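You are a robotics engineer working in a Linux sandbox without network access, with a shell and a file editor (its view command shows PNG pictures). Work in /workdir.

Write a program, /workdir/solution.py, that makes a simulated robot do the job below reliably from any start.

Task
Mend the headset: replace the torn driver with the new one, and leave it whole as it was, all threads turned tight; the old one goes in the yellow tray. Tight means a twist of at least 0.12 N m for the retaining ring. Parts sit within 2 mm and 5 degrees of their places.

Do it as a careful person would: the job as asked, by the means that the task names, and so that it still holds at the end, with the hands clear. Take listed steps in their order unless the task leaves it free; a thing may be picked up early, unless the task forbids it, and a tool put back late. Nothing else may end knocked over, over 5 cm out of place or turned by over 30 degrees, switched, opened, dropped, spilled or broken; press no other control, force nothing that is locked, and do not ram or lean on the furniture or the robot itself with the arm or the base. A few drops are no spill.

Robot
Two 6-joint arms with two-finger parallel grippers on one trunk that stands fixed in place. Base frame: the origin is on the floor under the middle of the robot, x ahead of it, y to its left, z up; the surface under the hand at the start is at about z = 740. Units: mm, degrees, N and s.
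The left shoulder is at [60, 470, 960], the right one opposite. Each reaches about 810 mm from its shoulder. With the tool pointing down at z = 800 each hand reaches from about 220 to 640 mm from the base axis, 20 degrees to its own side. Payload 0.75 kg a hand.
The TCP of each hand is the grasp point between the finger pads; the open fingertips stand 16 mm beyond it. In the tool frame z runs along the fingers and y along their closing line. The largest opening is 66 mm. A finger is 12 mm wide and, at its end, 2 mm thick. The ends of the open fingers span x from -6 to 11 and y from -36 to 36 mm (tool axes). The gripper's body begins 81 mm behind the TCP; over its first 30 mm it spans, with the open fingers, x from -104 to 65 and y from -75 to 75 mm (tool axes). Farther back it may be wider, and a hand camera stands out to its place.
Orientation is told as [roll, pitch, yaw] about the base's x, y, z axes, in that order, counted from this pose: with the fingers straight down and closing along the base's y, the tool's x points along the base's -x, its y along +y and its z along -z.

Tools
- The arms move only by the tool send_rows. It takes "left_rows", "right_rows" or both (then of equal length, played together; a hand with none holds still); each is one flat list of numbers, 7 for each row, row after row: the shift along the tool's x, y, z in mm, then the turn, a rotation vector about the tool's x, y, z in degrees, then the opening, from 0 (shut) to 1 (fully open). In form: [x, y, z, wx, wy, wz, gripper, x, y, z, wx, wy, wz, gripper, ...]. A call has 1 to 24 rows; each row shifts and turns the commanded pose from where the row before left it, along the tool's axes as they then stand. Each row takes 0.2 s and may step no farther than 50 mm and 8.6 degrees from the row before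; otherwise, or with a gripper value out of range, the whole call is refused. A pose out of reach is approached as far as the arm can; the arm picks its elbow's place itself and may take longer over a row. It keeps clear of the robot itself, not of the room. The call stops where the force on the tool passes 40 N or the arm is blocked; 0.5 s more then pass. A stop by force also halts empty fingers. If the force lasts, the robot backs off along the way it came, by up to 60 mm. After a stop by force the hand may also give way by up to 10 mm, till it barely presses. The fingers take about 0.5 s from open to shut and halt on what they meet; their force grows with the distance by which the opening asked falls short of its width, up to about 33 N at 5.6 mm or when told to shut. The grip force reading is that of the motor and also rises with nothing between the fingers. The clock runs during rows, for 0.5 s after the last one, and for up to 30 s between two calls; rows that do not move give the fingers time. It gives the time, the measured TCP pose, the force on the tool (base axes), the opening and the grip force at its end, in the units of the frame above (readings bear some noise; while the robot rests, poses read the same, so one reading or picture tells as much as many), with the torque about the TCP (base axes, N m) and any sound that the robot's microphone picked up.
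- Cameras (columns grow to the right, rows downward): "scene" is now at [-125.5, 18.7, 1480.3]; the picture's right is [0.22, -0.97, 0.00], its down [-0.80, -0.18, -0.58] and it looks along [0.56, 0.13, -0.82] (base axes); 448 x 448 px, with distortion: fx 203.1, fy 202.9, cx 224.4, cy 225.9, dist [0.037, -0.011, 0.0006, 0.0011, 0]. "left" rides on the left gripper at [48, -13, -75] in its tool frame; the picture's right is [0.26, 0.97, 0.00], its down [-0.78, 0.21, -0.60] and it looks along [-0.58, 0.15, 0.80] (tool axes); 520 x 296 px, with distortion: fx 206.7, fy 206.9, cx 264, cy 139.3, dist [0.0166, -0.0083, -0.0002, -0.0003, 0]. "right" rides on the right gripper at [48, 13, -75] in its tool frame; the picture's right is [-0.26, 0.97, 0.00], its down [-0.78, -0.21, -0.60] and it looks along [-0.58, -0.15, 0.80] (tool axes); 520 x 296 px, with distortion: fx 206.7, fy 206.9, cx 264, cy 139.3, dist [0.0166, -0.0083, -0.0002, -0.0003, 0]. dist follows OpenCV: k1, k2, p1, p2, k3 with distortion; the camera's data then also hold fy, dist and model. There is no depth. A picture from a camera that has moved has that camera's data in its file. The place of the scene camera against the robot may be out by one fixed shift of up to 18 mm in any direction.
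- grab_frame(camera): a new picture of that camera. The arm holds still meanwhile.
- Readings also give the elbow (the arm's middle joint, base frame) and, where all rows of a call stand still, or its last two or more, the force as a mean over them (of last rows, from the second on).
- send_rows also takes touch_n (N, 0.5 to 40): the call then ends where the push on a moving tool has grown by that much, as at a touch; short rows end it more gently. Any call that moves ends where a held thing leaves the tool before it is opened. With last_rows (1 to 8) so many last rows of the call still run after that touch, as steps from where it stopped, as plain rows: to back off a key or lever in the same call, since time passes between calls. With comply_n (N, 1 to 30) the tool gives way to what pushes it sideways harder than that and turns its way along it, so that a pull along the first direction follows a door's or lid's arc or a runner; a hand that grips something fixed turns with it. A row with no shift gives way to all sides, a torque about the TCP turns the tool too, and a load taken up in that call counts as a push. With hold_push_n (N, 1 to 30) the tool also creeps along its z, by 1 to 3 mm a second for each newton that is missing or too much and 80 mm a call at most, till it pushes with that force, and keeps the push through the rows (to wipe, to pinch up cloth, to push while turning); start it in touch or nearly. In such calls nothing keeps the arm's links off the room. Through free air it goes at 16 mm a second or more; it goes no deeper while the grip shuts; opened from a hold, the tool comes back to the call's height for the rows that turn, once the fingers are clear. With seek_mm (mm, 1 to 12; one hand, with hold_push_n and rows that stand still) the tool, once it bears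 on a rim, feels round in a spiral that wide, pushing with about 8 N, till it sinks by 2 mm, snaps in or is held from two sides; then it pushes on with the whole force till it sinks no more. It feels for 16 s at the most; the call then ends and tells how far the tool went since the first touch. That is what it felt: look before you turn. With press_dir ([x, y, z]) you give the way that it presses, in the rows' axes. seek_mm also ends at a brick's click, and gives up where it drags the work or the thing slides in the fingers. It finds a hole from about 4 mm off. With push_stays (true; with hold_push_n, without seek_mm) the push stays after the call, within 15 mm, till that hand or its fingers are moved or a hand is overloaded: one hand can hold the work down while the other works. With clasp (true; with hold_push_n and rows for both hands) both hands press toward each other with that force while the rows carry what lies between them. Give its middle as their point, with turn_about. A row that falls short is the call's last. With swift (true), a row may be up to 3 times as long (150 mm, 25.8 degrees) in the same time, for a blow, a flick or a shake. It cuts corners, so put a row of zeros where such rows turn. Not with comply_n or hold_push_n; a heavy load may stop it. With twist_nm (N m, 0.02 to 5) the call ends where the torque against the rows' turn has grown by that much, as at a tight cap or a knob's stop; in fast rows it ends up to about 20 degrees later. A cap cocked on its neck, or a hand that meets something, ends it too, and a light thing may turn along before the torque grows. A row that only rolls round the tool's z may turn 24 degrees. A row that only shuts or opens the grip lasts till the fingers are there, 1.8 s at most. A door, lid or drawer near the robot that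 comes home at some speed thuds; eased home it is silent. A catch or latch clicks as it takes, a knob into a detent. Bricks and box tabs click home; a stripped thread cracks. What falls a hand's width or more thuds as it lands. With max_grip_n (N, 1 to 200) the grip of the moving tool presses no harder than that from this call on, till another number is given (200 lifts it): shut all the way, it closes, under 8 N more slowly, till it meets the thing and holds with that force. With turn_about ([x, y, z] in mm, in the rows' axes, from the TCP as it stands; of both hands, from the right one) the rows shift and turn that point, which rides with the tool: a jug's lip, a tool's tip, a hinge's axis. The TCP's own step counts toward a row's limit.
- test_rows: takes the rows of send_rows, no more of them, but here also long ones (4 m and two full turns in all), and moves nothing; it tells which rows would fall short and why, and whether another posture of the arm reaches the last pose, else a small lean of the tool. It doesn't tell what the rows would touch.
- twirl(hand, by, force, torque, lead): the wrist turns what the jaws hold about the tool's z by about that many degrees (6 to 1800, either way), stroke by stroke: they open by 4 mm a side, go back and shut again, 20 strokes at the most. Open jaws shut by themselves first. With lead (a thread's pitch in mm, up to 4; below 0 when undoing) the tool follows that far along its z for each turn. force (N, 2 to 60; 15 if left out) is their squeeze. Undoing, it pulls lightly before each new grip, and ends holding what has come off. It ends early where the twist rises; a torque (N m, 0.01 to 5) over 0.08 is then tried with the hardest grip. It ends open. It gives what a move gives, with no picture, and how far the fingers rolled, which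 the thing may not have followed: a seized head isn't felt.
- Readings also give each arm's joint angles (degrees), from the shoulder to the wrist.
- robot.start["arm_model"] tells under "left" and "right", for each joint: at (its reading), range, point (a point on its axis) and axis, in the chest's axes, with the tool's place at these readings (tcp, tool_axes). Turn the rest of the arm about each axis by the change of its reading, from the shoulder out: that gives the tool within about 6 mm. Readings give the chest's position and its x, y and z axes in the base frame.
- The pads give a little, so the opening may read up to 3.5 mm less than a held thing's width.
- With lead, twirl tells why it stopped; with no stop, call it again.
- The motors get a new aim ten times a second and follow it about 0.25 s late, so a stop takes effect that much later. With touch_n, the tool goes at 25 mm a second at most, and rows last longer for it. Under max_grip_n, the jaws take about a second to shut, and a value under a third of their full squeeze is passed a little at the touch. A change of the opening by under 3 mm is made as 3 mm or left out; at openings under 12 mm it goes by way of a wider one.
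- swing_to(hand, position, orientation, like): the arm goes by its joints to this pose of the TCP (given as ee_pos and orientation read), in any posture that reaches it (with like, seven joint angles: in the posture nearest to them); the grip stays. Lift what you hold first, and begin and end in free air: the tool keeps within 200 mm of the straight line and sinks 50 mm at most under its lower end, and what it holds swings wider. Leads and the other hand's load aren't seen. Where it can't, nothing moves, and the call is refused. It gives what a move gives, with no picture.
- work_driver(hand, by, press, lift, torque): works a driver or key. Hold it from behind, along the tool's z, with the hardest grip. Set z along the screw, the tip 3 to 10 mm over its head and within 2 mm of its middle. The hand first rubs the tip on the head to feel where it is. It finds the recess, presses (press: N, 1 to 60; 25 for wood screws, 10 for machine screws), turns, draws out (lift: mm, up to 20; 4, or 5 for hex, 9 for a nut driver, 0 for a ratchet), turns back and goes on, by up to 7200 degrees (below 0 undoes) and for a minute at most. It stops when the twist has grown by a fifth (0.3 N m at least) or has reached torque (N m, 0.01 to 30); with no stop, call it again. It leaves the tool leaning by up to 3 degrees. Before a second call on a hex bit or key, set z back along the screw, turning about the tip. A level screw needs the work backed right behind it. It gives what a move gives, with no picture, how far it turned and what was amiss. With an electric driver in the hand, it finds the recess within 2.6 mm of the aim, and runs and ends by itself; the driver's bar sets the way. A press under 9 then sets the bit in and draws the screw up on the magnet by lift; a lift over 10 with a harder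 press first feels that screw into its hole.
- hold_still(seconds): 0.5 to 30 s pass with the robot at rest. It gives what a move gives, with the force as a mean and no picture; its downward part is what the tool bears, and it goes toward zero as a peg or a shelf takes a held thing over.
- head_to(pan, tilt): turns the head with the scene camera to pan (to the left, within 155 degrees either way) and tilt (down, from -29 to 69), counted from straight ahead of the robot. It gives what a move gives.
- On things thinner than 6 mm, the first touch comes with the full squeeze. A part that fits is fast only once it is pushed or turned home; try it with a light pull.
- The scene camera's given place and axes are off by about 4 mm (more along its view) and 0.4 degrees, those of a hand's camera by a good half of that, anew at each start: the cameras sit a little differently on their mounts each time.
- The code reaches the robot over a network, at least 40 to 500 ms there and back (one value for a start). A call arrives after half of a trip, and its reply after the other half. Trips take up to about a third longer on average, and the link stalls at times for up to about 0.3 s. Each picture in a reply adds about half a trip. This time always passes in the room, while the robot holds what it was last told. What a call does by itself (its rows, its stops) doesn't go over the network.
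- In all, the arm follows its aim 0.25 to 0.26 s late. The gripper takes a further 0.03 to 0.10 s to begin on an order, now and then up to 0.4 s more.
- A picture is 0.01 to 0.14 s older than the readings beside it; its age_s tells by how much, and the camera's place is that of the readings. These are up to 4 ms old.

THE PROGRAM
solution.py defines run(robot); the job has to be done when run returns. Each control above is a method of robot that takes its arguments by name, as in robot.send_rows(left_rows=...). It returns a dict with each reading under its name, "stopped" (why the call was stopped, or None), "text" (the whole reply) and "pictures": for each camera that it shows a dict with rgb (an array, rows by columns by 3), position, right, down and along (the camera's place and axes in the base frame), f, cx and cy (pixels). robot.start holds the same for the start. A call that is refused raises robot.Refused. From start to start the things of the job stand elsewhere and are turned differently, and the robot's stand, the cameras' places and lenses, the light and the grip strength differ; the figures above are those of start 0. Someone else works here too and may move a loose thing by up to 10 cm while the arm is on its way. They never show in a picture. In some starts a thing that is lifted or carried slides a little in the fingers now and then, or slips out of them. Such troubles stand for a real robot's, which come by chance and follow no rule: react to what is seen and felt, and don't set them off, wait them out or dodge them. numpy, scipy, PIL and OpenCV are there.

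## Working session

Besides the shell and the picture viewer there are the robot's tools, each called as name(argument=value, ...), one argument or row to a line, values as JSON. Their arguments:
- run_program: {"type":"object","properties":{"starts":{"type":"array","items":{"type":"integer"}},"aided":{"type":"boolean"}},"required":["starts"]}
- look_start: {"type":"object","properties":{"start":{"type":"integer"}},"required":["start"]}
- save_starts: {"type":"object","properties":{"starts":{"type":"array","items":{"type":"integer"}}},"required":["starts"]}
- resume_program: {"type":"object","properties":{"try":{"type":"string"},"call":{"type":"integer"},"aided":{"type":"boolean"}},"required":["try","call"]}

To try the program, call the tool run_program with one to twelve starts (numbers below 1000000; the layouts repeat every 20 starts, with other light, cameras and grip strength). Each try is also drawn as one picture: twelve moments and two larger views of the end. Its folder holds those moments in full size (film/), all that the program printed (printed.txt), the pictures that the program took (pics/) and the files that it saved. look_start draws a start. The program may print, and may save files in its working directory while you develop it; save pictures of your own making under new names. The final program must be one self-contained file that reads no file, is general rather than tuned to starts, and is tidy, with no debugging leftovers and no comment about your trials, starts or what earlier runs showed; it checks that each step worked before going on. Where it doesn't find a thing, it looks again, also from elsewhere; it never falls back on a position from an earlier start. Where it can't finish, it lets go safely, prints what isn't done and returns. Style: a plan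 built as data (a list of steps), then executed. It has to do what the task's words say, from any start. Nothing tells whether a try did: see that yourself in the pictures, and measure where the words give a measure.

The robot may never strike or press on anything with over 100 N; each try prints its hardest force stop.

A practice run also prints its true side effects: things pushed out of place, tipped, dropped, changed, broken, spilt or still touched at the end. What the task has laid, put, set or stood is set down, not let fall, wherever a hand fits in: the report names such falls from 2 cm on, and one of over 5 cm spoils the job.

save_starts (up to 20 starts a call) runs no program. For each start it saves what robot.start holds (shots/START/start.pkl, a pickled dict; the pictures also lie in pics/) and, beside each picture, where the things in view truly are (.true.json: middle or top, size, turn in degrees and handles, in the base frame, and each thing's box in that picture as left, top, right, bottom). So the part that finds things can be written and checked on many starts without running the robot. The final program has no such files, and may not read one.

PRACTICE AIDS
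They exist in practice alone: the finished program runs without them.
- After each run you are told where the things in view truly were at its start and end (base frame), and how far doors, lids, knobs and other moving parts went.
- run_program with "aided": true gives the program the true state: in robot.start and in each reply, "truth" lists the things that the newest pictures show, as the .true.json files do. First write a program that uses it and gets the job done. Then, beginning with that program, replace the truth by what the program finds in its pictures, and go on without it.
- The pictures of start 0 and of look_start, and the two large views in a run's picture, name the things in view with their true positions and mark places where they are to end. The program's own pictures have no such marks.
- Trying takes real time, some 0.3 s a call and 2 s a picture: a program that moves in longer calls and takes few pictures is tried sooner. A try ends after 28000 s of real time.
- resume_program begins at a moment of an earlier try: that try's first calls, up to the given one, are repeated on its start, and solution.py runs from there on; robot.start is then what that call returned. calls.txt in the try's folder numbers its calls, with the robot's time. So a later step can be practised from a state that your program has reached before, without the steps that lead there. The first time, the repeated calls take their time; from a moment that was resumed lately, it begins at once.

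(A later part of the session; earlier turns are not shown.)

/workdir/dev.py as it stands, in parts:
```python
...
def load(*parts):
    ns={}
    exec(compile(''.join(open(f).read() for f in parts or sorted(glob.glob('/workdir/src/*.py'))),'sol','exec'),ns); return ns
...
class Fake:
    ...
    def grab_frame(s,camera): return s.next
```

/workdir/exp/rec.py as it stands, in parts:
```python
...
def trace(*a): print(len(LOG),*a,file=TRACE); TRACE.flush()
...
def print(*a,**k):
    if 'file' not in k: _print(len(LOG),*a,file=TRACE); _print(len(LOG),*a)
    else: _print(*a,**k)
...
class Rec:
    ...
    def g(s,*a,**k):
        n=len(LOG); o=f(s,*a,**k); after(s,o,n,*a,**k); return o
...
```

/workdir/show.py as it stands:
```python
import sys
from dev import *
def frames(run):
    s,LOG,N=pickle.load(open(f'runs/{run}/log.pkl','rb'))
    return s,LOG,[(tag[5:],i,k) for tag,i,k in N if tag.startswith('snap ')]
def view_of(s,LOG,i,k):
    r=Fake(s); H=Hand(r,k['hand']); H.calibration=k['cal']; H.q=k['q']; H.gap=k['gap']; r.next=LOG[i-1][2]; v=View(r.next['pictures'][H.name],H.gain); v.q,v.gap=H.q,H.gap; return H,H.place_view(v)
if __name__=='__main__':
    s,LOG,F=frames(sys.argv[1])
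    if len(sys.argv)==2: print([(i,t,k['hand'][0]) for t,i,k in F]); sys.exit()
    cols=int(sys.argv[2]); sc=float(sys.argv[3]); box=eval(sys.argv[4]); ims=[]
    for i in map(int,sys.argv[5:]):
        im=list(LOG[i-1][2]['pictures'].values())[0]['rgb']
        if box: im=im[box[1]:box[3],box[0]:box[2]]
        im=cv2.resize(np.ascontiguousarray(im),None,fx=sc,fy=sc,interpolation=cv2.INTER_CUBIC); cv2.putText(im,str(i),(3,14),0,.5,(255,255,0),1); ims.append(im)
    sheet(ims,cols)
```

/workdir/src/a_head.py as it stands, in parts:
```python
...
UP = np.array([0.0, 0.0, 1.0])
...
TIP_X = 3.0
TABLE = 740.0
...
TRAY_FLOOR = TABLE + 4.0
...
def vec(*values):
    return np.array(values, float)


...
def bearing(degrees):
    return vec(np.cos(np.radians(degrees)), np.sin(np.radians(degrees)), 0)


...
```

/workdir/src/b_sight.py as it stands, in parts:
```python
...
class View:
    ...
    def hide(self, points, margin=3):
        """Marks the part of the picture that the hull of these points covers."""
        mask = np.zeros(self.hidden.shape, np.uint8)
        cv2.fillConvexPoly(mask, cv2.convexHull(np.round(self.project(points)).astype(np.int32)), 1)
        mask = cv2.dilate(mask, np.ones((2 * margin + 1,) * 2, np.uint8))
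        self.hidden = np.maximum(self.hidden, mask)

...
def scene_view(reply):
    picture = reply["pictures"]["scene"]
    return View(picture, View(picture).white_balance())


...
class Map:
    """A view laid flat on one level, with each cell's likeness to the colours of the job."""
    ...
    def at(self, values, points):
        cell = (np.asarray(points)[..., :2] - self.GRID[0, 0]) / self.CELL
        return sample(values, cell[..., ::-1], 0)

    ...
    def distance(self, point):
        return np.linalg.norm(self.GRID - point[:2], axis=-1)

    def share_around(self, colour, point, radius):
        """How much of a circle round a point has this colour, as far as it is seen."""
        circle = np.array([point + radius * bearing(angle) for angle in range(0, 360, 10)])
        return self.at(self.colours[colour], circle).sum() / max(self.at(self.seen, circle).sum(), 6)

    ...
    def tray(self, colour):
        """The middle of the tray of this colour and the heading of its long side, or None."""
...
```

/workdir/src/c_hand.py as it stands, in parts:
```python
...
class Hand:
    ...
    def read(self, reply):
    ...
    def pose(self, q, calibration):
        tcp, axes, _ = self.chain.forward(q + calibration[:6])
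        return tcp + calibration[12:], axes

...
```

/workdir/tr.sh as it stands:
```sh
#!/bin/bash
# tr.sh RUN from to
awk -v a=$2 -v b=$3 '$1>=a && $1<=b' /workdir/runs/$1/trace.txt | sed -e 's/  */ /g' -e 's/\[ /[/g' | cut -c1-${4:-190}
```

```bash
cd /workdir && ./tr.sh 018_start47 149 336 200 | sed -e 's/new\[[^ ]* //; s/reta\[[^ ]* //; s/ear\[[^ ]* //' | grep -v "^[0-9]* sight" | cut -c1-150 | head -130; cat sv.py
```

```text
149 move l to [280. 350. 930.] err [1.4 -0.7 1.9]
149 done: take out the torn driver
150 move r to [400. -188. 955.] err [-2.2 -1.5 -1.6]
153 look r [398.9 -188.7 954.1] torn[311,81,748]/-104/0
154 move r to [313. 85. 830.] err [-3.6 -0.9 -0.5]
157 look r [310.5 85.1 829.7] torn[311,81,748]/-104/0
158 move r to [321. 81. 830.] err [0.2 -0.4 -0.3]
160 look r [320.9 80.9 829.7] torn[311,81,748]/-104/0
161 move r to [324. 80. 786.] err [-0.7 -0.5 0.3]
164 settle 3 calls, err [0.25 0.79 -0.48]
166 look r [323.9 80.9 777.6] torn[311,81,748]/-104/0
167 move r to [324. 80. 766.] err [-0.3 -1.3 -0.3]
170 settle 3 calls, err [0.49 -0.03 0.72]
171 gap 0 r p [325.7 82.6 769.1] tilt 5.1 lag [-0.22 -1.84 -1.26 0. 0.71 0.24] F [8.4 19.6 -4.7] Tz 0.08 gap 38.4
172 move r to [326. 83. 781.] err [-0.1 0.8 1.7]
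173 move r to [326. 83. 813.] err [-0.6 -1.5 -1.7]
174 move r to [361. 31. 811.] err [1. -1.1 -0.5]
175 move r to [360. -5. 811.] err [0.5 -0.3 -0.6]
176 move r to [373. -37. 811.] err [0.8 -0.8 -1.2]
177 move r to [399. -62. 811.] err [0.6 -1. -1.1]
178 move r to [432. -74. 811.] err [-0.3 -1.4 -1.6]
179 move r to [517. -180. 811.] err [0.5 -2.6 -0.8]
181 look r [517.2 -183. 810.7] torn[503,-183,792]/-79/2
181 trouble (put the torn driver in the yellow tray): the yellow tray is not where it was
182 move r to [433. -74. 811.] err [-2.3 -0.4 -1.7]
183 move r to [400. -63. 811.] err [-0.9 0.3 -0.3]
184 move r to [374. -39. 811.] err [-1. -0.1 -0.8]
185 move r to [360. -6. 811.] err [-1.8 -0.9 -1.4]
186 move r to [361. 29. 811.] err [-1.9 -1.6 -1.3]
187 move r to [326. 82. 811.] err [-2.7 -0.3 -1.1]
188 move r to [326. 82. 779.] err [-1.4 -1.2 -1.7]
190 look r [324.2 80.4 776.1] torn[310,81,758]/-79/4
193 settle 3 calls, err [0.37 0.88 3.04]
194 push 4 err [-0.82 -1.19 1.46] r p [322.9 80.4 767.1] tilt 3.8 lag [-0.14 0.29 -0.6 0.25 -0.2 0.1 ] F [-6.9 -14.5 7.9] Tz -0.11 gap 38.1
196 move r to [321. 78. 778.] err [-1.6 -2.1 -2.7]
198 move r to [321. 78. 799.] err [-1.4 -2.4 -2. ]
199 move r to [319. 76. 830.] err [-1.6 -2.3 -1.5]
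200 move r to [402. -181. 955.] err [2.1 -1.6 -0.8]
202 look r [403.6 -183.1 954.7] torn[309,81,748]/-78/0
203 move r to [320. 80. 830.] err [-6. -2.7 -2.6]
205 look r [315.1 77.7 827.8] torn[309,81,748]/-78/0
206 move r to [322. 79. 786.] err [-1.7 -3.5 -2.4]
207 settle 1 calls, err [0.63 0.82 2.14]
209 look r [323.1 80.3 780.4] torn[309,81,748]/-78/0
210 move r to [322. 79. 766.] err [-0.7 -3.2 -3.7]
215 settle 5 calls, err [-0.43 0.01 0.8 ]
216 gap 0 r p [322.5 79.8 770.1] tilt 4.3 lag [-0.32 -1.57 -1.36 -0.09 0.08 0.3 ] F [-3.8 -7.4 -2.3] Tz 0.07 gap 38.1
217 move r to [323. 80. 782.] err [-0.8 -1.9 -2.8]
218 move r to [322. 78. 810.] err [-1.5 -2.6 -3.8]
219 move r to [357. 18. 812.] err [-0.4 -2.3 -2.7]
220 move r to [364. -24. 812.] err [-1.8 -0.9 -1.8]
221 move r to [390. -58. 812.] err [-1.2 -1.7 -2.1]
222 move r to [429. -74. 812.] err [-1.4 -1.5 -3.1]
223 move r to [515. -180. 812.] err [-2.5 -2.6 -2.7]
225 look r [512.2 -182. 809.9] torn[499,-182,790]/-54/1
225 trouble (put the torn driver in the yellow tray): the yellow tray is not where it was
226 move r to [512. -182. 812.] err [-1.7 -0.9 -1.4]
227 move r to [510. -183. 811.] err [-0.2 -0.2 0.7]
228 move r to [427. -74. 812.] err [-3.5 -0.3 -2.8]
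229 move r to [388. -56. 812.] err [-2.6 -1.4 -2. ]
230 move r to [363. -22. 812.] err [-2.8 -1.8 -2.3]
231 move r to [358. 21. 812.] err [-2.2 -3.1 -3.6]
232 move r to [323. 81. 812.] err [-4.2 -2.4 -2.5]
233 move r to [323. 81. 780.] err [-1.9 -2.7 -2.8]
235 look r [321.1 78.5 777.1] torn[308,79,758]/-55/1
236 settle 1 calls, err [-0.74 1.75 -0.53]
237 push 4 err [-1.22 -0.32 0.67] r p [321.3 80. 766.7] tilt 4.7 lag [-0.24 0.67 -0.9 -0.27 0.6 0.01] F [-0.4 -0.3 9. ] Tz -0.04 gap 38.1
239 move r to [320. 76. 777.] err [-0.9 -1.3 -0.6]
241 move r to [320. 75. 798.] err [-2.2 -2.8 -3.8]
242 move r to [318. 73. 830.] err [-1.7 -3.5 -4.2]
243 move r to [430. -180. 955.] err [-0.2 -1.8 -2.1]
245 look r [429.3 -182.5 953.1] torn[307,80,748]/-54/0
246 move r to [319. 80. 830.] err [-4.4 -0. -3.2]
249 look r [315. 81.1 826.6] torn[307,80,748]/-54/0
250 move r to [320. 79. 787.] err [-1.9 -2.6 -2.5]
256 settle 6 calls, err [-0.35 0.67 -0.66]
258 look r [319.7 79.5 778.3] torn[307,80,748]/-54/0
259 move r to [320. 79. 767.] err [-1.6 -5.8 -6.9]
264 settle 5 calls, err [-0.11 -0.64 -0.09]
265 gap 0 r p [322.4 81. 768. ] tilt 4.6 lag [-0.39 -2.15 -0.59 0.03 0.06 0.31] F [8.9 18.5 -3.8] Tz 0.09 gap 38.4
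266 move r to [322. 81. 780.] err [-0.4 -0.9 -0.1]
267 move r to [322. 80. 810.] err [-1.3 -1.8 -2. ]
268 move r to [359. 21. 810.] err [0.5 -1.5 -1.1]
269 move r to [365. -22. 810.] err [-0.1 -0.6 -0.6]
270 move r to [391. -56. 810.] err [-0.3 -0.6 -1. ]
271 move r to [430. -73. 810.] err [-0.9 -0.9 -1.9]
272 move r to [517. -181. 810.] err [0. -2.2 -1.6]
274 look r [516.8 -182.7 808.3] torn[504,-183,789]/-31/0
274 trouble (put the torn driver in the yellow tray): the yellow tray is not where it was
275 move r to [431. -74. 810.] err [-2.2 0.6 -1.4]
276 move r to [391. -56. 810.] err [-1.2 0.9 -0.9]
277 move r to [365. -22. 810.] err [-1.5 -0.7 -1.9]
278 move r to [359. 21. 810.] err [-1.3 -1.2 -1.4]
279 move r to [322. 81. 810.] err [-1.7 -1.1 -1.7]
280 move r to [322. 81. 778.] err [-1.6 -0.6 -1.1]
282 look r [320.7 80.4 776. ] torn[308,80,759]/-31/0
285 settle 3 calls, err [0.11 -2.16 -1.79]
286 push 4 err [0.3 -1.74 0.24] r p [320.3 78.3 765.2] tilt 3.7 lag [-0.02 0.36 -0.19 -0. -0.24 0.16] F [-0.9 -1.1 10.2] Tz 0.04 gap 38.4
288 move r to [319. 76. 777.] err [-1.5 -0.7 -1.3]
290 move r to [319. 77. 801.] err [-0.6 -0.9 -3.1]
291 move r to [318. 76. 830.] err [-1. -1.2 -1.7]
292 move r to [402. -312. 955.] err [2. -1. -0.7]
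294 look r [403.1 -313.2 954.4] torn[307,79,748]/-31/0
295 move r to [402. -182. 955.] err [-1.9 1.7 -2.4]
297 look r [400.8 -180.1 952.9] torn[307,79,748]/-31/0
298 move r to [318. 78. 830.] err [-0.8 -1. -1.8]
300 look r [317.3 78.1 828.8] torn[307,79,748]/-31/0
301 move r to [320. 78. 787.] err [0.5 -0.4 -1.4]
303 settle 2 calls, err [0.08 -0.94 -1.39]
305 look r [319.9 76.9 777.8] torn[307,79,748]/-31/0
306 move r to [320. 78. 767.] err [1. -0.2 2.5]
314 settle 8 calls, err [0.56 0.27 3.69]
314 trouble (put the torn driver in the yellow tray): the fingers do not get round the torn driver
316 move r to [320. 78. 784.] err [-0.7 -0.3 -2.5]
317 move r to [319. 77. 830.] err [-0.5 -1.9 -8.3]
318 move r to [402. -182. 955.] err [2. 0.4 -0.4]
320 look r [403.4 -181.6 954.4] torn[307,79,748]/-31/0
321 move r to [317. 78. 830.] err [-2. -1. -1.9]
323 look r [315.5 78.2 828.5] torn[307,79,748]/-31/0
324 move r to [320. 78. 787.] err [0.7 -1.1 -1.5]
325 settle 1 calls, err [-0.12 0.07 -0.59]
327 look r [319.6 78.3 778.5] torn[307,79,748]/-31/0
328 move r to [320. 78. 767.] err [0.8 1.4 4. ]
336 settle 8 calls, err [0.79 1.96 8.7 ]
336 trouble (put the torn driver in the yellow tray): the fingers do not get round the torn driver
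# sv.py RUN cols scale box idx... : looks with their sightings drawn
from dev import *
from show import frames,view_of
import sys
s,LOG,F=frames(sys.argv[1]); N=pickle.load(open(f'runs/{sys.argv[1]}/log.pkl','rb'))[2]
ims=[]
for i in map(int,sys.argv[5:]):
    k=[k for t,j,k in F if j==i][0]; H,v=view_of(s,LOG,i,k)
    last={k['shape']:k for t,j,k in N if t=='sight' and k['index']==i and k['shape']!='open_fingers_shape'}
    S=[Sighting(v,globals()[n],k['centre'],k['axes']) for n,k in last.items()]
    im=draw(v,S,int(sys.argv[3]),eval(sys.argv[4])).copy(); cv2.putText(im,str(i),(3,14),0,.5,(255,255,0),1); ims.append(im)
sheet(ims,int(sys.argv[2]))
```

```bash
cd /workdir && python3 sv.py 018_start47 2 1 "(0,0,520,296)" 181 153 225 327; grep -n "def share_around" -B3 -A14 src/b_sight.py; sed -n 1,110p src/b_sight.py
```

```text
323-    def distance(self, point):
324-        return np.linalg.norm(self.GRID - point[:2], axis=-1)
325-
326:    def share_around(self, colour, point, radius):
327-        """How much of a circle round a point has this colour, as far as it is seen."""
328-        circle = np.array([point + radius * bearing(angle) for angle in range(0, 360, 10)])
329-        return self.at(self.colours[colour], circle).sum() / max(self.at(self.seen, circle).sum(), 6)
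330-
331-    def best(self, pattern, near, avoid):
332-        """The place not far from near, and not at one to avoid, that fits best, or None."""
333-        distance = self.distance(near)
334-        score = self.match(pattern) * (distance < 300)
335-        for place, radius in avoid:
336-            score *= self.distance(place) > radius
337-        cell = np.unravel_index((score - distance / 2000).argmax(), score.shape)
338-        return self.points[cell] if score[cell] > 0.55 else None
339-
340-    def cups(self, way=None):
# ---------------------------------------------------------------- pictures

WOOD = vec(190, 155, 120)
CHANNELS = {"red": vec(1, -1.6, 0.6), "warm": vec(1, 0, -1), "light": vec(1, 1, 1) / 3}


def sample(image, uv, outside=np.nan):
    return ndimage.map_coordinates(image, [uv[..., 1], uv[..., 0]], order=1, cval=outside)


class View:
    """A picture with the place and axes of its camera."""

    def __init__(self, picture, gain=1.0):
        self.rgb = np.asarray(picture["rgb"], np.float32) * np.float32(gain)
        self.place = np.array(picture["position"], float)
        self.axes = nearest_rotation(np.array([picture[k] for k in ("right", "down", "along")]).T)
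        self.focal = vec(picture["f"], picture.get("fy", picture["f"]))
        self.middle = vec(picture["cx"], picture["cy"])
        self.lens = np.array(picture.get("dist", np.zeros(5)), float)
        self.hidden = np.zeros(self.rgb.shape[:2], np.float32)
        self.channels = {}

    def channel(self, name):
        if name not in self.channels:
            self.channels[name] = (self.rgb @ CHANNELS[name]).astype(np.float32)
        return self.channels[name]

    def pixel(self, local):
        depth = np.maximum(local[..., 2], 1e-3)
        x, y = np.clip(local[..., 0] / depth, -2, 2), np.clip(local[..., 1] / depth, -2, 2)
        k1, k2, p1, p2, k3 = self.lens
        r = np.minimum(x * x + y * y, 3.0)
        swell = 1 + r * (k1 + r * (k2 + r * k3))
        bent = np.stack([x * swell + 2 * p1 * x * y + p2 * (r + 2 * x * x),
                         y * swell + 2 * p2 * x * y + p1 * (r + 2 * y * y)], -1)
        return bent * self.focal + self.middle

    def project(self, points):
        return self.pixel((points - self.place) @ self.axes)

    def on_plane(self, uv, z):
        """Where the rays through these pixels meet the level z."""
        uv = np.asarray(uv, float)
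        ray = np.concatenate([(uv - self.middle) / self.focal, np.ones(uv.shape[:-1] + (1,))], -1)
        for _ in range(6):
            ray[..., :2] += (uv - self.pixel(ray)) / self.focal
        ray = ray @ self.axes.T
        return self.place + ray * ((z - self.place[2]) / np.minimum(ray[..., 2:], -1e-3))

    def hide(self, points, margin=3):
        """Marks the part of the picture that the hull of these points covers."""
        mask = np.zeros(self.hidden.shape, np.uint8)
        cv2.fillConvexPoly(mask, cv2.convexHull(np.round(self.project(points)).astype(np.int32)), 1)
        mask = cv2.dilate(mask, np.ones((2 * margin + 1,) * 2, np.uint8))
        self.hidden = np.maximum(self.hidden, mask)

    def white_balance(self):
        """The gains that give the table's wood its usual colour."""
        x, y = np.meshgrid(np.arange(260, 560, 4.0), np.arange(-350, 500, 4.0))
        uv = self.project(np.stack([x.ravel(), y.ravel(), np.full(x.size, TABLE)], -1))
        colours = np.stack([sample(self.rgb[..., k], uv) for k in range(3)], -1)
        colours = colours[np.isfinite(colours[:, 0])]
        colours = colours[(colours[:, 0] > 1.2 * colours[:, 2]) & (colours[:, 0] > 70)]
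        return WOOD / np.median(colours, axis=0) if len(colours) > 50 else np.ones(3)


def scene_view(reply):
    picture = reply["pictures"]["scene"]
    return View(picture, View(picture).white_balance())


# ---------------------------------------------------------------- outlines
# A shape is a function of the eye's place (in the shape's own axes) that gives its visible
# edges: (points, outward directions, tangents, colour channel, sign of the outward step).

def rim(profile, eye, channel, sign, centre=(0, 0, 0), hole=False, keep=None, count=72):
    """The silhouette of a round body with a profile of (radius, height) pairs."""
    profile = np.array(profile, float)
    angle = np.arange(count) * 2 * np.pi / count
    outward = np.stack([np.cos(angle), np.sin(angle), np.zeros(count)], -1)
    eye = eye - centre
    facing = outward @ eye
    slope = (profile[:, 0] - facing[:, None]) / np.maximum(eye[2] - profile[:, 1], 1.0)
    edge = profile[slope.argmin(1) if hole else slope.argmax(1)]
    points = centre + edge[:, :1] * outward + edge[:, 1:] * UP
    use = np.ones(count, bool) if keep is None else (facing > keep[0]) & (facing < keep[1])
    return points[use], outward[use], np.cross(UP, outward)[use], channel, sign


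def quarter(radius, height, across, up):
    angle = np.radians(np.linspace(0, 90, 10))
    return np.stack([radius + across * np.cos(angle), height + up * np.sin(angle)], -1)


FAR = 1e4
PAD_OUTSIDE = quarter(42.9, -9.8, 6.1, 9.8)


def ring_in_pad_shape(eye, centre=(0, 0, 0)):
    return [rim([(25.9, 0)], eye, "red", -1, centre, keep=(-FAR, 20)),
            rim([(17.1, 0)], eye, "red", 1, centre, keep=(17, FAR))]


def closed_cup_shape(eye, centre=(0, 0, 0)):
    """A cup with ring and pad, from the middle of the ring's top."""
    return ring_in_pad_shape(eye, centre) + [
        rim(PAD_OUTSIDE + [0, PAD_TOP - RING_TOP], eye, "warm", 1, centre, keep=(-FAR, 45))]
```

View /workdir/v/a.png

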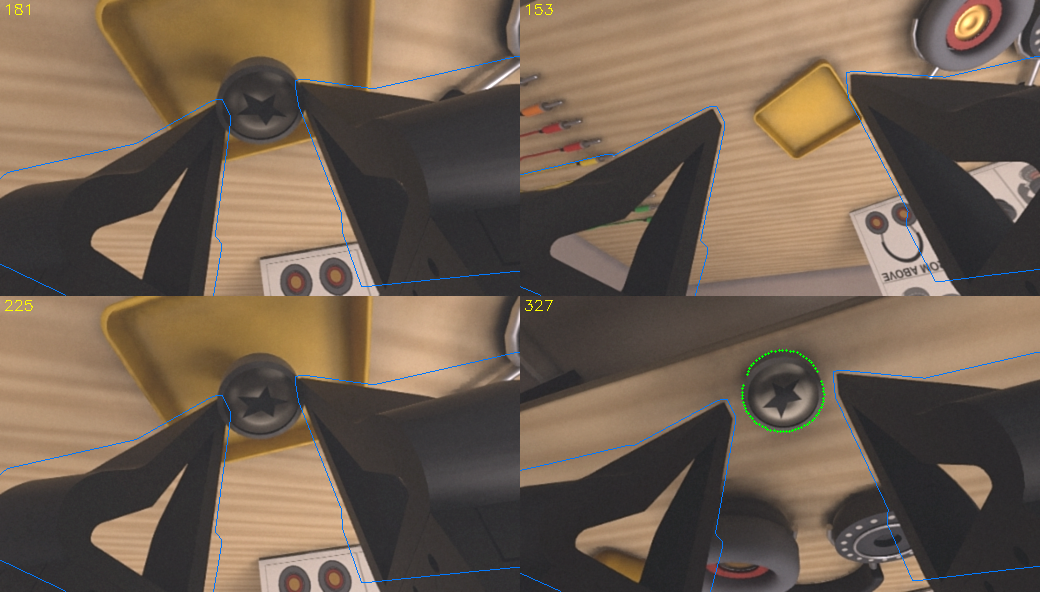

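```bash
cd /workdir && sed -n 262,400p src/b_sight.py; cat show.py | head -40
```

```text
                                          slope.T @ (start * weight) + prior @ moved)
            self.matched = int((abs(miss(change)) < 0.8).sum())
            self.share = self.matched / max(expected, 1)
            self.centre, self.axes = self.centre + change[:3], turn(change[3:]) @ self.axes
            moved += change
        return self

    def sure(self, count=40, share=0.6):
        return self.matched >= count and self.share >= share


# ---------------------------------------------------------------- looking over the table
# A pattern says what a thing looks like from above: (colour, from radius, to radius, weight).

CLOSED_CUP = ("red", 19, 25, 0.6), ("grey", 33, 45, 0.4)
ANY_CUP = ("grey", 31, 42, 1), ("wood", 0, 20, -1)


def ramp(value, low, high):
    return np.clip((value - low) / (high - low), 0, 1)


class Map:
    """A view laid flat on one level, with each cell's likeness to the colours of the job."""

    CELL = 2.5
    GRID = np.stack(np.meshgrid(np.arange(150, 640, CELL), np.arange(-640, 640, CELL),
                                indexing="ij"), -1)

    def __init__(self, view, z):
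        self.points = np.dstack([self.GRID, np.full(self.GRID.shape[:2], float(z))])
        uv = view.project(self.points)
        in_front = (self.points - view.place) @ view.axes[:, 2] > 30
        self.seen = (in_front & (sample(view.hidden, uv, 1) < 0.01)).astype(np.float32)
        red, green, blue = (np.log(sample(ndimage.gaussian_filter(view.rgb[..., k], 0.6), uv, 0) + 8)
                            for k in range(3))
        colours = {"red": ramp(red - green + 0.3 * (blue - green), 0.2, 0.4),
                   "gold": ramp(green - blue, 0.36, 0.55),
                   "blue": ramp(blue - red, 0.15, 0.4)}
        plain = np.clip(1 - sum(colours.values()), 0, 1)
        colours["wood"] = plain * ramp(red - blue, 0.18, 0.28) * ramp(np.exp(red), 85, 115)
        colours["grey"] = plain - colours["wood"]
        colours["yellowness"] = green - blue
        self.colours = {name: value * self.seen for name, value in colours.items()}

    def at(self, values, points):
        cell = (np.asarray(points)[..., :2] - self.GRID[0, 0]) / self.CELL
        return sample(values, cell[..., ::-1], 0)

    def match(self, pattern):
        """How well the pattern fits at each cell, from 0 to 1."""
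        score = 0
        for colour, inner, outer, weight in pattern:
            span = np.arange(-(outer // self.CELL), outer // self.CELL + 1) * self.CELL
            radius = np.hypot(span[:, None], span)
            kernel = ((radius >= inner) & (radius <= outer)).astype(np.float32)
            total, seen = (cv2.filter2D(layer, -1, kernel / kernel.sum())
                           for layer in (self.colours[colour], self.seen))
            score = score + weight * total / np.maximum(seen, 0.7)
        return score

    def distance(self, point):
        return np.linalg.norm(self.GRID - point[:2], axis=-1)

    def share_around(self, colour, point, radius):
        """How much of a circle round a point has this colour, as far as it is seen."""
        circle = np.array([point + radius * bearing(angle) for angle in range(0, 360, 10)])
        return self.at(self.colours[colour], circle).sum() / max(self.at(self.seen, circle).sum(), 6)

    def best(self, pattern, near, avoid):
        """The place not far from near, and not at one to avoid, that fits best, or None."""
        distance = self.distance(near)
        score = self.match(pattern) * (distance < 300)
        for place, radius in avoid:
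            score *= self.distance(place) > radius
        cell = np.unravel_index((score - distance / 2000).argmax(), score.shape)
        return self.points[cell] if score[cell] > 0.55 else None

    def cups(self, way=None):
        """The good cup and the other one, or None. Way leads roughly from the first to the second."""
        closed = self.match(CLOSED_CUP)
        other = closed if way is None else self.match(ANY_CUP)
        angles = np.arange(0, 360, 3) if way is None else heading(way) + np.arange(-39, 40, 3)
        firsts = self.points[closed > max(0.68, closed.max() - 0.15)]
        if not len(firsts):
            return None
        seconds = firsts[:, None] + CUP_SPACING * np.array([bearing(angle) for angle in angles])
        score = self.at(closed, firsts)[:, None] + self.at(other, seconds)
        i, j = np.unravel_index(score.argmax(), score.shape)
        pair = [firsts[i], seconds[i, j]]
        if way is None:
            pair.sort(key=lambda cup: -self.at(self.match((("yellowness", 0, 11, 1),)), [cup])[0])
        return pair if self.at(other, seconds)[i, j] > 0.55 else None

    def tray(self, colour):
        """The middle of the tray of this colour and the heading of its long side, or None."""
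        patches, count = ndimage.label(ndimage.binary_opening(self.colours[colour] > 0.5, iterations=2))
        trays = []
        for label in range(1, count + 1):
            cells = self.GRID[patches == label]
            middle, size, angle = cv2.minAreaRect(cells.astype(np.float32))
            if 85 < min(size) < 135 and 105 < max(size) < 165:
                trays.append((at_height(middle, TRAY_FLOOR), angle + 90 * (size[1] > size[0])))
        return min(trays, key=lambda tray: abs(tray[0][1]), default=None)

    def room(self):
        """How far each cell is from anything that is not bare table."""
        bare = ndimage.median_filter(self.colours["wood"], 3) > 0.5
        return ndimage.distance_transform_edt(bare) * self.CELL


import sys
from dev import *
def frames(run):
    s,LOG,N=pickle.load(open(f'runs/{run}/log.pkl','rb'))
    return s,LOG,[(tag[5:],i,k) for tag,i,k in N if tag.startswith('snap ')]
def view_of(s,LOG,i,k):
    r=Fake(s); H=Hand(r,k['hand']); H.calibration=k['cal']; H.q=k['q']; H.gap=k['gap']; r.next=LOG[i-1][2]; v=View(r.next['pictures'][H.name],H.gain); v.q,v.gap=H.q,H.gap; return H,H.place_view(v)
if __name__=='__main__':
    s,LOG,F=frames(sys.argv[1])
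    if len(sys.argv)==2: print([(i,t,k['hand'][0]) for t,i,k in F]); sys.exit()
    cols=int(sys.argv[2]); sc=float(sys.argv[3]); box=eval(sys.argv[4]); ims=[]
    for i in map(int,sys.argv[5:]):
        im=list(LOG[i-1][2]['pictures'].values())[0]['rgb']
        if box: im=im[box[1]:box[3],box[0]:box[2]]
        im=cv2.resize(np.ascontiguousarray(im),None,fx=sc,fy=sc,interpolation=cv2.INTER_CUBIC); cv2.putText(im,str(i),(3,14),0,.5,(255,255,0),1); ims.append(im)
    sheet(ims,cols)
```

```bash
cd /workdir && cat > ttray.py <<'E'
from dev import *
from show import frames,view_of
import sys,glob,re
for d in sorted(sum([glob.glob(f'runs/{p}*/log.pkl') for p in sys.argv[1:]],[])):
    run=d.split('/')[1]
    s,LOG,F=frames(run)
    L=open(f'runs/{run}/trace.txt').read().split('\n')
    try: a=[int(l.split()[0]) for l in L if 'done: take out' in l][0]
    except: continue
    out=[]
    for t,i,k in F:
        if i>a and k['hand']=='right' and 30<k['gap']<45:
            H,v=view_of(s,LOG,i,k)
            tcp,ax=H.pose(k['q'],k['cal'])
            if tcp[2]<800: continue
            top=tcp+ax@vec(TIP_X,0,9)
            v.hide(np.array([top + 20 * bearing(an) - dn * UP for an in range(0, 360, 15) for dn in (0, 13)]))
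            m=Map(v,TRAY_FLOOR)
            c=np.array([top + 42 * bearing(an) for an in range(0, 360, 10)])
            seen=m.at(m.seen,c)>0.99; y=m.at(m.colours['yellowness'],c)[seen]
            wood=m.colours['yellowness'][(m.seen>0)&(m.distance(top)>95)]
            out.append('%d share %.2f n %d y %s wood %.2f'%(i,m.share_around('gold',top,42),seen.sum(),np.percentile(y,[0,25,50,100]).round(2),np.median(wood)))
    print(run,out[:2])
E
python3 ttray.py 018 017 016
```

```text
016_start27 ['145 share 1.00 n 16 y [0.56 0.58 0.6  0.67] wood 0.23']
016_start28 ['128 share 1.00 n 16 y [0.55 0.62 0.65 0.68] wood 0.23']
016_start30 ['135 share 1.00 n 16 y [0.55 0.59 0.63 0.67] wood 0.22']
016_start31 ['147 share 0.98 n 16 y [0.59 0.65 0.66 0.72] wood 0.24']
016_start33 ['135 share 1.00 n 16 y [0.55 0.62 0.64 0.68] wood 0.24']
016_start35 ['153 share 1.00 n 18 y [0.58 0.63 0.65 0.7 ] wood 0.23']
016_start36 ['143 share 0.98 n 18 y [0.51 0.57 0.59 0.65] wood 0.24']
016_start37 ['133 share 0.99 n 15 y [0.53 0.57 0.6  0.65] wood 0.23']
016_start38 ['149 share 1.00 n 16 y [0.56 0.63 0.65 0.72] wood 0.24']
016_start39 ['163 share 0.98 n 15 y [0.52 0.54 0.56 0.61] wood 0.23']
017_start26 ['163 share 0.97 n 17 y [0.52 0.55 0.58 0.62] wood 0.23']
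017_start32 ['176 share 1.00 n 13 y [0.56 0.6  0.64 0.68] wood 0.23']
017_start41 ['179 share 1.00 n 15 y [0.62 0.66 0.68 0.73] wood 0.24']
017_start43 ['166 share 1.00 n 16 y [0.54 0.6  0.62 0.67] wood 0.24']
017_start45 ['170 share 1.00 n 18 y [0.55 0.57 0.61 0.66] wood 0.23']
017_start47 ['167 share 0.87 n 15 y [0.46 0.51 0.53 0.58] wood 0.22']
017_start49 ['180 share 1.00 n 15 y [0.56 0.62 0.64 0.71] wood 0.23']
017_start54 ['177 share 1.00 n 16 y [0.57 0.61 0.63 0.68] wood 0.22']
018_start21 ['263 share 1.00 n 16 y [0.57 0.59 0.61 0.66] wood 0.23']
018_start22 ['173 share 1.00 n 19 y [0.57 0.6  0.62 0.69] wood 0.23']
018_start23 ['178 share 1.00 n 17 y [0.56 0.6  0.61 0.68] wood 0.23']
018_start24 ['164 share 1.00 n 14 y [0.56 0.59 0.61 0.68] wood 0.19']
018_start25 ['164 share 1.00 n 16 y [0.56 0.58 0.62 0.66] wood 0.23']
018_start26 ['179 share 0.98 n 18 y [0.52 0.55 0.57 0.63] wood 0.23']
018_start29 ['166 share 0.99 n 16 y [0.53 0.55 0.56 0.6 ] wood 0.24']
018_start34 ['169 share 1.00 n 17 y [0.58 0.63 0.66 0.71] wood 0.22']
018_start40 ['175 share 1.00 n 17 y [0.56 0.6  0.63 0.68] wood 0.23']
018_start41 ['297 share 1.00 n 17 y [0.6  0.65 0.67 0.72] wood 0.24']
018_start47 ['181 share 0.86 n 16 y [0.46 0.5  0.53 0.58] wood 0.22', '225 share 0.83 n 15 y [0.44 0.51 0.52 0.56] wood 0.22']
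018_start49 ['172 share 1.00 n 15 y [0.56 0.6  0.62 0.71] wood 0.23']
```

```bash
cd /workdir && cat > ttray2.py <<'E'
from dev import *
from show import frames,view_of
import sys,glob,re
for d in sorted(sum([glob.glob(f'runs/{p}*/log.pkl') for p in sys.argv[1:]],[])):
    run=d.split('/')[1]
    s,LOG,F=frames(run)
    L=open(f'runs/{run}/trace.txt').read().split('\n')
    try: a=[int(l.split()[0]) for l in L if 'done: take out' in l][0]
    except: continue
    t,i,k=[f for f in F if f[1]>a and f[2]['hand']=='right'][0]
    out=[]
    for v in view_of(s,LOG,i,k)[1], scene_view(s):
        m=Map(v,TABLE+15); tr=m.tray('gold')
        if not tr: out.append('none'); continue
        y=m.colours['yellowness']; dist=m.distance(tr[0]); g=m.GRID
        ins=y[(dist<45)&(m.seen>0)]; w=y[(dist>100)&(dist<200)&(m.seen>0)&(g[...,0]>280)&(g[...,0]<560)&(y>0.15)]
        b=m.colours['blue']
        out.append('tray %s wood %s'%(np.percentile(ins,[1,10,50]).round(2),np.percentile(w,[50,95,99]).round(2)))
    print(run,*out)
E
python3 ttray2.py 018 016
```

```text
016_start27 tray [0.59 0.63 0.69] wood [0.22 0.25 0.26] tray [0.63 0.69 0.75] wood [0.24 0.26 0.27]
016_start28 tray [0.57 0.61 0.69] wood [0.22 0.24 0.25] tray [0.64 0.66 0.73] wood [0.23 0.25 0.26]
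016_start30 tray [0.55 0.59 0.66] wood [0.22 0.24 0.24] tray [0.58 0.6  0.69] wood [0.23 0.25 0.34]
016_start31 tray [0.57 0.61 0.7 ] wood [0.23 0.26 0.27] tray [0.59 0.63 0.72] wood [0.24 0.26 0.35]
016_start33 tray [0.54 0.59 0.65] wood [0.22 0.25 0.26] tray [0.6  0.63 0.7 ] wood [0.24 0.26 0.26]
016_start35 tray [0.59 0.62 0.7 ] wood [0.22 0.24 0.25] tray [0.67 0.69 0.75] wood [0.24 0.25 0.25]
016_start36 tray [0.58 0.61 0.67] wood [0.22 0.25 0.26] tray [0.63 0.66 0.7 ] wood [0.24 0.25 0.29]
016_start37 tray [0.6  0.62 0.68] wood [0.22 0.24 0.25] tray [0.67 0.69 0.75] wood [0.24 0.26 0.26]
016_start38 tray [0.57 0.62 0.71] wood [0.23 0.25 0.26] tray [0.61 0.64 0.73] wood [0.24 0.26 0.26]
016_start39 tray [0.55 0.58 0.65] wood [0.23 0.25 0.25] tray [0.62 0.64 0.7 ] wood [0.23 0.26 0.27]
018_start21 tray [0.55 0.61 0.69] wood [0.22 0.24 0.25] tray [0.66 0.69 0.77] wood [0.24 0.26 0.27]
018_start22 tray [0.58 0.61 0.68] wood [0.23 0.25 0.47] tray [0.61 0.64 0.7 ] wood [0.24 0.26 0.35]
018_start23 tray [0.57 0.62 0.69] wood [0.23 0.25 0.27] tray [0.6  0.63 0.71] wood [0.24 0.26 0.32]
018_start24 tray [0.54 0.58 0.67] wood [0.19 0.2  0.21] tray [0.63 0.68 0.75] wood [0.24 0.26 0.26]
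018_start25 tray [0.55 0.59 0.66] wood [0.22 0.24 0.26] tray [0.59 0.62 0.7 ] wood [0.23 0.26 0.37]
018_start26 tray [0.55 0.59 0.66] wood [0.22 0.24 0.25] tray [0.56 0.64 0.72] wood [0.24 0.26 0.27]
018_start29 tray [0.53 0.57 0.65] wood [0.24 0.26 0.27] tray [0.58 0.62 0.68] wood [0.24 0.26 0.26]
018_start34 tray [0.56 0.61 0.7 ] wood [0.22 0.24 0.25] tray [0.58 0.65 0.75] wood [0.23 0.26 0.26]
018_start40 tray [0.57 0.61 0.68] wood [0.22 0.24 0.25] tray [0.63 0.66 0.72] wood [0.23 0.25 0.26]
018_start41 tray [0.58 0.63 0.72] wood [0.23 0.25 0.26] none
018_start47 tray [0.55 0.57 0.64] wood [0.21 0.23 0.24] tray [0.18 0.48 0.7 ] wood [0.24 0.26 0.27]
018_start49 tray [0.55 0.6  0.68] wood [0.23 0.25 0.25] tray [0.59 0.62 0.71] wood [0.24 0.25 0.26]
```

```bash
cd /workdir && ./tr.sh 018_start41 72 160 200 | sed -e 's/new\[[^ ]* //; s/torn\[[^ ]* *//; s/ear\[[^ ]* *//; s/lag \[[^]]*\]//' | cut -c1-140
```

```text
72 move l to [270. 200. 955.] err [-0.9 0.3 0.9]
74 look l [269.1 200.5 956.7] reta[448,25,771]/-98/0 
74 spot [325. 555. 740.] cup [451.09 30.5 0. ]
75 push 18.0 err [-0.14 -1.05 0.04] r p [453.5 -79.6 803.1] tilt 42.9  F [-4.5 -2.7 26.2] Tz -0.08 gap 0.0
76 move l to [451. 30. 830.] err [1.6 0.6 1. ]
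79 look l [453.9 30.2 831.3] reta[448,25,771]/-98/0 
79 sight cup_face 171 0.95 [451.03 30.79 764.74] [-0.1 0.3]
80 move l to [451. 31. 808.] err [2.1 0.4 1.3]
83 settle 3 calls, err [0.51 -0.59 1.82]
84 move l to [451. 31. 788.] err [0.8 -0.3 -0.5]
92 settle 8 calls, err [0.67 -1.09 0.48]
93 gap 0 l p [451.9 30.4 786.5] tilt 0.3  F [0.9 0. 3.7] Tz -0.03 gap 50.5
94 roll 100 yaw 99.5 l p [451.5 30.8 787.1] tilt 0.2  F [8.7 -9. 7.2] Tz -0.15 gap 50.4
104 settle 8 calls, err [1.08 -0.28 2.12]
105 gap 0 l p [450.7 31.2 789.5] tilt 0.3  F [-9.1 11.3 -2.1] Tz -0.06 gap 51.0
106 roll 100 yaw 99.7 l p [451.4 30.6 794.5] tilt 0.3  F [-7.3 7.9 -0.5] Tz -0.06 gap 51.0
116 settle 8 calls, err [1.34 -1.81 3.67]
116 trouble (unscrew the retaining ring): the fingers do not get round the retaining ring
118 move l to [453. 29. 812.] err [-0.3 1.4 -0.4]
119 move l to [452. 30. 830.] err [-1.1 1.4 -0.7]
120 move l to [270. 201. 955.] err [2.1 0.9 1.6]
122 look l [271.5 202.4 956.7] reta[447,26,773]/101/0 
122 spot [325. 560. 740.] cup [451.03 30.79 0. ]
123 push 18.0 err [-0.11 -0.25 0.04] r p [453.5 -78.8 803.1] tilt 42.9  F [-0.9 0.3 25.9] Tz -0.01 gap 0.0
124 move l to [451. 31. 830.] err [-0.8 -0.5 0.6]
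127 look l [451.6 29.6 830.8] reta[447,26,773]/101/0 
127 sight cup_face 180 0.95 [450.32 31.34 764.76] [-0. 0.2]
128 move l to [450. 31. 808.] err [1.1 0.1 1.6]
134 settle 6 calls, err [0.24 0.37 1.14]
135 move l to [450. 31. 788.] err [-0.7 -0.9 0.5]
139 settle 4 calls, err [-0.54 0.58 0.63]
140 gap 0 l p [450.1 30.8 787.4] tilt 0.5  F [13.4 -13.4 0.1] Tz -0.03 gap 50.3
141 roll 100 yaw 99.5 l p [450.8 29.8 793.5] tilt 0.5  F [0.5 0. -3. ] Tz -0.12 gap 50.3
151 settle 8 calls, err [1.37 -1.94 2.59]
152 gap 0 l p [452. 31.2 789.7] tilt 0.7  F [-10.6 13.2 2.6] Tz 0.06 gap 51.0
153 reply send_rows ['stopped in row 10 (left hand): the held thing left the tool; the commanded pose is now the measured one']
153 trouble (unscrew the retaining ring): the retaining ring slipped out of the fingers
155 move l to [432. 10. 811.] err [0.6 1.1 -0.9]
156 move l to [432. 11. 830.] err [-0.2 0.5 -1.2]
157 move l to [270. 201. 955.] err [-1.9 2. -2.1]
159 look l [267.4 204.2 953. ] reta[430,33,773]/-159/0 
159 spot [470. 345. 740.] cup [450.32 31.34 0. ]
160 push 18.0 err [-5.5 5.91 -0.13] r p [448.1 -72.7 803. ] tilt 42.8  F [-5.2 1.4 24.7] Tz -0.26 gap 0.0
```

```bash
cd /workdir && cat > dump.py <<'E'
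import sys,pickle,numpy as np
np.set_printoptions(precision=1,suppress=True,linewidth=200)
s,LOG,N=pickle.load(open(f'runs/{sys.argv[1]}/log.pkl','rb'))
h=sys.argv[4] if len(sys.argv)>4 else 'left'
for i in range(int(sys.argv[2]),int(sys.argv[3])+1):
    n,k,o=LOG[i-1]
    if h+'_ee_pos' not in o: continue
    r=np.array(k.get(h+'_rows',[0]*7)).reshape(-1,7)
    print(i,n[:4],len(r),r[:,:6].sum(0),'p',np.array(o[h+'_ee_pos']),'q',np.array(o[h+'_joint angles'])[[0,1,3,4,5,6]],'F',np.array(o[h+'_wrist_force']).round(0),'g',o[h+'_finger_gap'])
E
python3 dump.py 018_start41 139 156; grep -n "slipped" runs/018_start21/trace.txt; ./tr.sh 018_start21 78 116 200 | sed -e 's/new\[[^ ]* //; s/torn\[[^ ]* *//; s/ear\[[^ ]* *//' | cut -c1-170
```

```text
139 send 3 [-0.2  0.2 -1.6 -0.1  0.   0. ] p [445.8  27.4 789.1] q [48.3 61.7 40.   2.  78.  45.6] F [-0.  0. -4.] g 66.0
140 send 1 [0. 0. 0. 0. 0. 0.] p [446.1  26.3 789.7] q [48.4 61.6 40.2  1.6 77.6 46.1] F [ 13. -13.   0.] g 50.3
141 send 10 [   0.     0.    -0.8    0.     0.  -100. ] p [446.8  25.3 795.8] q [ 48.5  61.4  39.3   1.6  78.5 145.5] F [ 0.  0. -3.] g 50.3
142 send 1 [0. 0. 0. 0. 0. 0.] p [447.4  24.5 794. ] q [ 48.5  61.4  39.7   1.6  77.7 145.9] F [ 13. -13.  -2.] g 66.0
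143 send 5 [ 0.   0.   0.   0.   0.  99.9] p [446.6  25.4 795.5] q [48.5 61.3 39.5  1.6 78.4 47.3] F [ 0.  0. -3.] g 66.0
144 send 3 [ 0.3  7.2 18.4 -1.   1.4  0.7] p [448.1  25.8 791.4] q [48.3 61.6 39.7  1.8 77.7 45.5] F [-0. -2.  3.] g 66.0
145 send 3 [ 1.6  0.9  1.5 -0.3  0.5 -0. ] p [445.6  27.3 787.6] q [48.3 62.  39.7  2.1 78.2 45. ] F [-4.  5.  2.] g 66.0
146 send 4 [ -4.4  -3.7 -20.1   1.2  -1.6  -1. ] p [445.7  29.3 787.9] q [48.2 62.  39.7  1.7 78.6 45.7] F [ 1. -2. -5.] g 66.0
147 send 3 [ 3.2 -5.5 -1.3  0.3 -0.3  0.6] p [448.1  26.6 792.2] q [48.2 61.6 39.6  1.8 78.  45.8] F [ 5. -3. -4.] g 66.0
148 send 3 [ 4.7  4.4 18.4 -1.4  1.4  0. ] p [444.2  25.8 788.7] q [48.6 62.4 38.8  1.8 79.  46.1] F [-10.  12.   1.] g 66.0
149 send 3 [ -7.9   1.1 -15.3   1.1  -1.1  -0. ] p [445.9  25.9 787.8] q [48.4 62.3 39.   1.8 78.5 46. ] F [ 6. -8. -4.] g 66.0
150 send 3 [ 0.3  1.4 -1.6 -0.2  0.2 -0.1] p [446.6  27.3 792. ] q [48.3 61.5 39.9  1.9 78.2 45.8] F [ 14. -15.  -4.] g 66.0
151 send 3 [ 5.  -2.5 15.6 -0.4  0.4  0.5] p [447.7  24.9 792.2] q [48.3 61.5 39.9  1.8 77.5 45.8] F [-3.  4.  1.] g 66.0
152 send 1 [0. 0. 0. 0. 0. 0.] p [448.   26.7 792. ] q [48.3 61.5 39.9  1.6 77.8 45.8] F [-11.  13.   3.] g 51.0
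153 send 10 [   0.     0.    -0.8    0.     0.  -100. ] p [428.5   4.9 793.3] q [ 50.6  61.7  39.3   3.1  77.1 145.1] F [-1.  1.  0.] g 0.0
154 send 1 [0. 0. 0. 0. 0. 0.] p [427.4   5.7 793. ] q [ 50.6  61.7  39.4   3.1  77.4 145.1] F [-10.  11.   1.] g 30.0
155 send 4 [  4.4  -0.7 -33.5   0.6   0.9  -0.3] p [427.9   6.8 812.1] q [ 50.6  60.4  38.1   2.9  80.1 145.2] F [-1.  1. -4.] g 30.0
156 send 2 [  0.5   1.  -19.4  -0.1  -0.1   0.1] p [427.6   7.3 831.2] q [ 50.6  59.5  36.3   2.9  83.  145.5] F [ 0. -2. -5.] g 30.0
99:111 trouble (unscrew the retaining ring): the retaining ring slipped out of the fingers
79 settle 4 calls, err [0.1 -0.64 0.5 ]
80 gap 0 l p [452.6 30. 786.7] tilt 0.4 lag [-0.19 -2.6 0.17 0.16 -0.36 0.32] F [13. -15. 0.5] Tz -0.1 gap 50.5
81 roll 100 yaw 99.8 l p [451.8 30.9 787.7] tilt 0.3 lag [-0.16 -2.51 0.03 0.08 -0.6 0.79] F [9.2 -10.7 -0.5] Tz -0.14 gap 50.5
91 settle 8 calls, err [-0.09 -0.06 0.35]
92 gap 0 l p [451.2 30.2 789. ] tilt 0.3 lag [0.17 -2.37 0.12 0.05 -0.39 0.61] F [13.5 -13.2 0.2] Tz -0.07 gap 50.9
93 roll 100 yaw 99.9 l p [451.5 29.6 790.2] tilt 0.4 lag [0.16 -2.49 0.43 0.03 -0.5 0.52] F [0.1 1.4 0.1] Tz -0.1 gap 50.9
97 settle 2 calls, err [0.31 -0.66 0.83]
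98 gap 0 l p [451.5 30.7 790.4] tilt 0.4 lag [-0.21 -2.22 -0.2 -0.14 -0.3 0.27] F [-0.7 0.2 -1.2] Tz 0.04 gap 50.5
99 roll 100 yaw 99.3 l p [452.7 29.4 795. ] tilt 0.5 lag [-0.29 -2.39 0.87 0.09 -1.03 0.75] F [2.4 -3.7 -1.8] Tz -0.13 gap 50.5
109 settle 8 calls, err [-0.58 1.05 -1.46]
110 gap 0 l p [450.1 30.3 786.8] tilt 0.5 lag [-0.42 -0.87 0.28 -0.07 -0.38 -0.01] F [-4.6 3.7 2.6] Tz 0.1 gap 50.9
111 trouble (unscrew the retaining ring): the retaining ring slipped out of the fingers
112 reply send_rows ['left hand out of reach, approached as far as the arm can: row 1 (row 1: the arm is stretched; short by 0.0 mm and 3.0 degrees)']
113 move l to [435. 11. 807.] err [1. 1.1 2.9]
114 move l to [436. 12. 830.] err [-2.2 -3. 6.2]
115 move l to [270. 200. 955.] err [7.7 13.2 -7.8]
116 move l to [270. 200. 955.] err [-1.7 1.4 -2.1]
```

```bash
cd /workdir && python3 dump.py 018_start21 97 113; sed -n 108,113p runs/018_start21/calls.txt | cut -c1-200; cp solution.py solution_dev_bak.py; cat > solution.py <<'E'
import numpy as np, cv2
def run(robot):
    ims=[]
    for k in range(10):
        o=robot.send_rows(left_rows=[0,0,-0.08,0,0,-10,0])
        print(k,o['left_ee_pos'],o['left_orientation'],o['left_finger_gap'],o['left_wrist_force'],o['left_torque'],o['right_ee_pos'],o['stopped'])
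        if k%2==0: ims.append(robot.grab_frame(camera='left')['pictures']['left']['rgb'])
    ims.append(robot.grab_frame(camera='left')['pictures']['left']['rgb'])
    im=np.vstack([np.hstack(ims[i:i+2]) for i in (0,2,4)])
    cv2.imwrite('m.png',im[...,::-1])
E
```

```text
97 send 4 [ -4.2  -5.1 -19.1   1.8  -1.3  -0.1] p [447.6  25.1 791.2] q [48.3 62.4 38.2  1.9 78.9 45.7] F [  9. -12.  -3.] g 66.1
98 send 1 [0. 0. 0. 0. 0. 0.] p [447.3  26.3 792.5] q [48.2 62.  38.8  2.1 78.8 45.4] F [-1.  0. -1.] g 50.5
99 send 10 [   0.     0.    -0.8    0.     0.  -100. ] p [448.4  25.  797.1] q [ 48.2  61.9  38.    2.   79.4 144.9] F [ 2. -4. -2.] g 50.5
100 send 1 [0. 0. 0. 0. 0. 0.] p [449.1  24.4 797.3] q [ 48.2  61.9  38.    2.   79.1 145.1] F [ 7. -8. -1.] g 66.1
101 send 5 [ 0.   0.   0.   0.   0.  99.3] p [449.4  24.7 796.8] q [48.2 61.9 38.1  2.  79.  46.5] F [ 11. -11.  -2.] g 66.1
102 send 4 [ 8.3  1.3 19.3 -1.5  1.5  1.2] p [446.6  26.5 790.8] q [48.3 62.4 38.3  2.  79.2 45.9] F [-2.  3.  2.] g 66.1
103 send 3 [-1.2 -1.2 -0.   0.3 -0.3 -0. ] p [446.5  26.1 787.5] q [48.3 62.7 38.3  2.1 79.  45.8] F [-10.  12.   1.] g 66.1
104 send 3 [ -3.8  -3.5 -18.1   1.1  -1.4   0.1] p [448.   23.9 791.2] q [48.4 62.2 38.7  1.9 78.2 45.8] F [ 11. -13.  -3.] g 66.1
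105 send 3 [ 0.4  8.8 15.9 -1.5  1.4 -0.6] p [446.1  27.  790.5] q [48.4 62.3 38.5  1.7 79.3 45.8] F [-6.  6.  2.] g 66.1
106 send 3 [-1.5 -1.6 -0.   0.4 -0.4 -0. ] p [447.7  25.  788.6] q [48.4 62.5 38.5  1.7 78.5 45.8] F [-0.  0.  2.] g 66.1
107 send 3 [ -1.5  -2.3 -15.6   0.7  -0.7   0. ] p [447.1  25.8 788.8] q [48.4 62.5 38.5  1.8 78.8 45.8] F [ 6. -8. -4.] g 66.1
108 send 3 [-2.2 -2.5 -5.2  0.5 -0.5  0. ] p [448.9  24.  796.8] q [48.3 62.4 37.1  1.8 79.8 45.8] F [ 1. -2. -3.] g 66.1
109 send 4 [ 6.1  7.4 24.1 -2.1  2.1 -0.1] p [446.7  26.8 788.9] q [48.3 63.1 37.4  1.7 80.  45.7] F [-5.  6.  2.] g 66.1
110 send 1 [0. 0. 0. 0. 0. 0.] p [445.8  25.9 788.9] q [48.4 63.1 37.3  1.8 79.9 45.7] F [-5.  4.  3.] g 50.9
111 send 10 [   0.     0.    -0.8    0.     0.  -100. ] p [430.2   6.3 788.9] q [ 50.5  63.5  36.5   2.8  79.2 145. ] F [-8.  1. -3.] g 18.2
112 send 1 [0. 0. 0. 0. 0. 0.] p [430.5   6.4 789.3] q [ 50.5  63.5  36.5   2.7  79.2 145.3] F [ 0. -1.  1.] g 31.9
113 send 4 [ 25.7  15.5 -41.2   1.3   3.4   2.3] p [431.5   7.5 812.3] q [ 50.1  58.9  41.2   3.6  76.9 142.5] F [ 6. -7. -4.] g 31.9
108 144.3 s send_rows
109 145.7 s send_rows
110 147.1 s send_rows
111 149.7 s send_rows
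112 151.3 s send_rows
113 152.7 s send_rows
```

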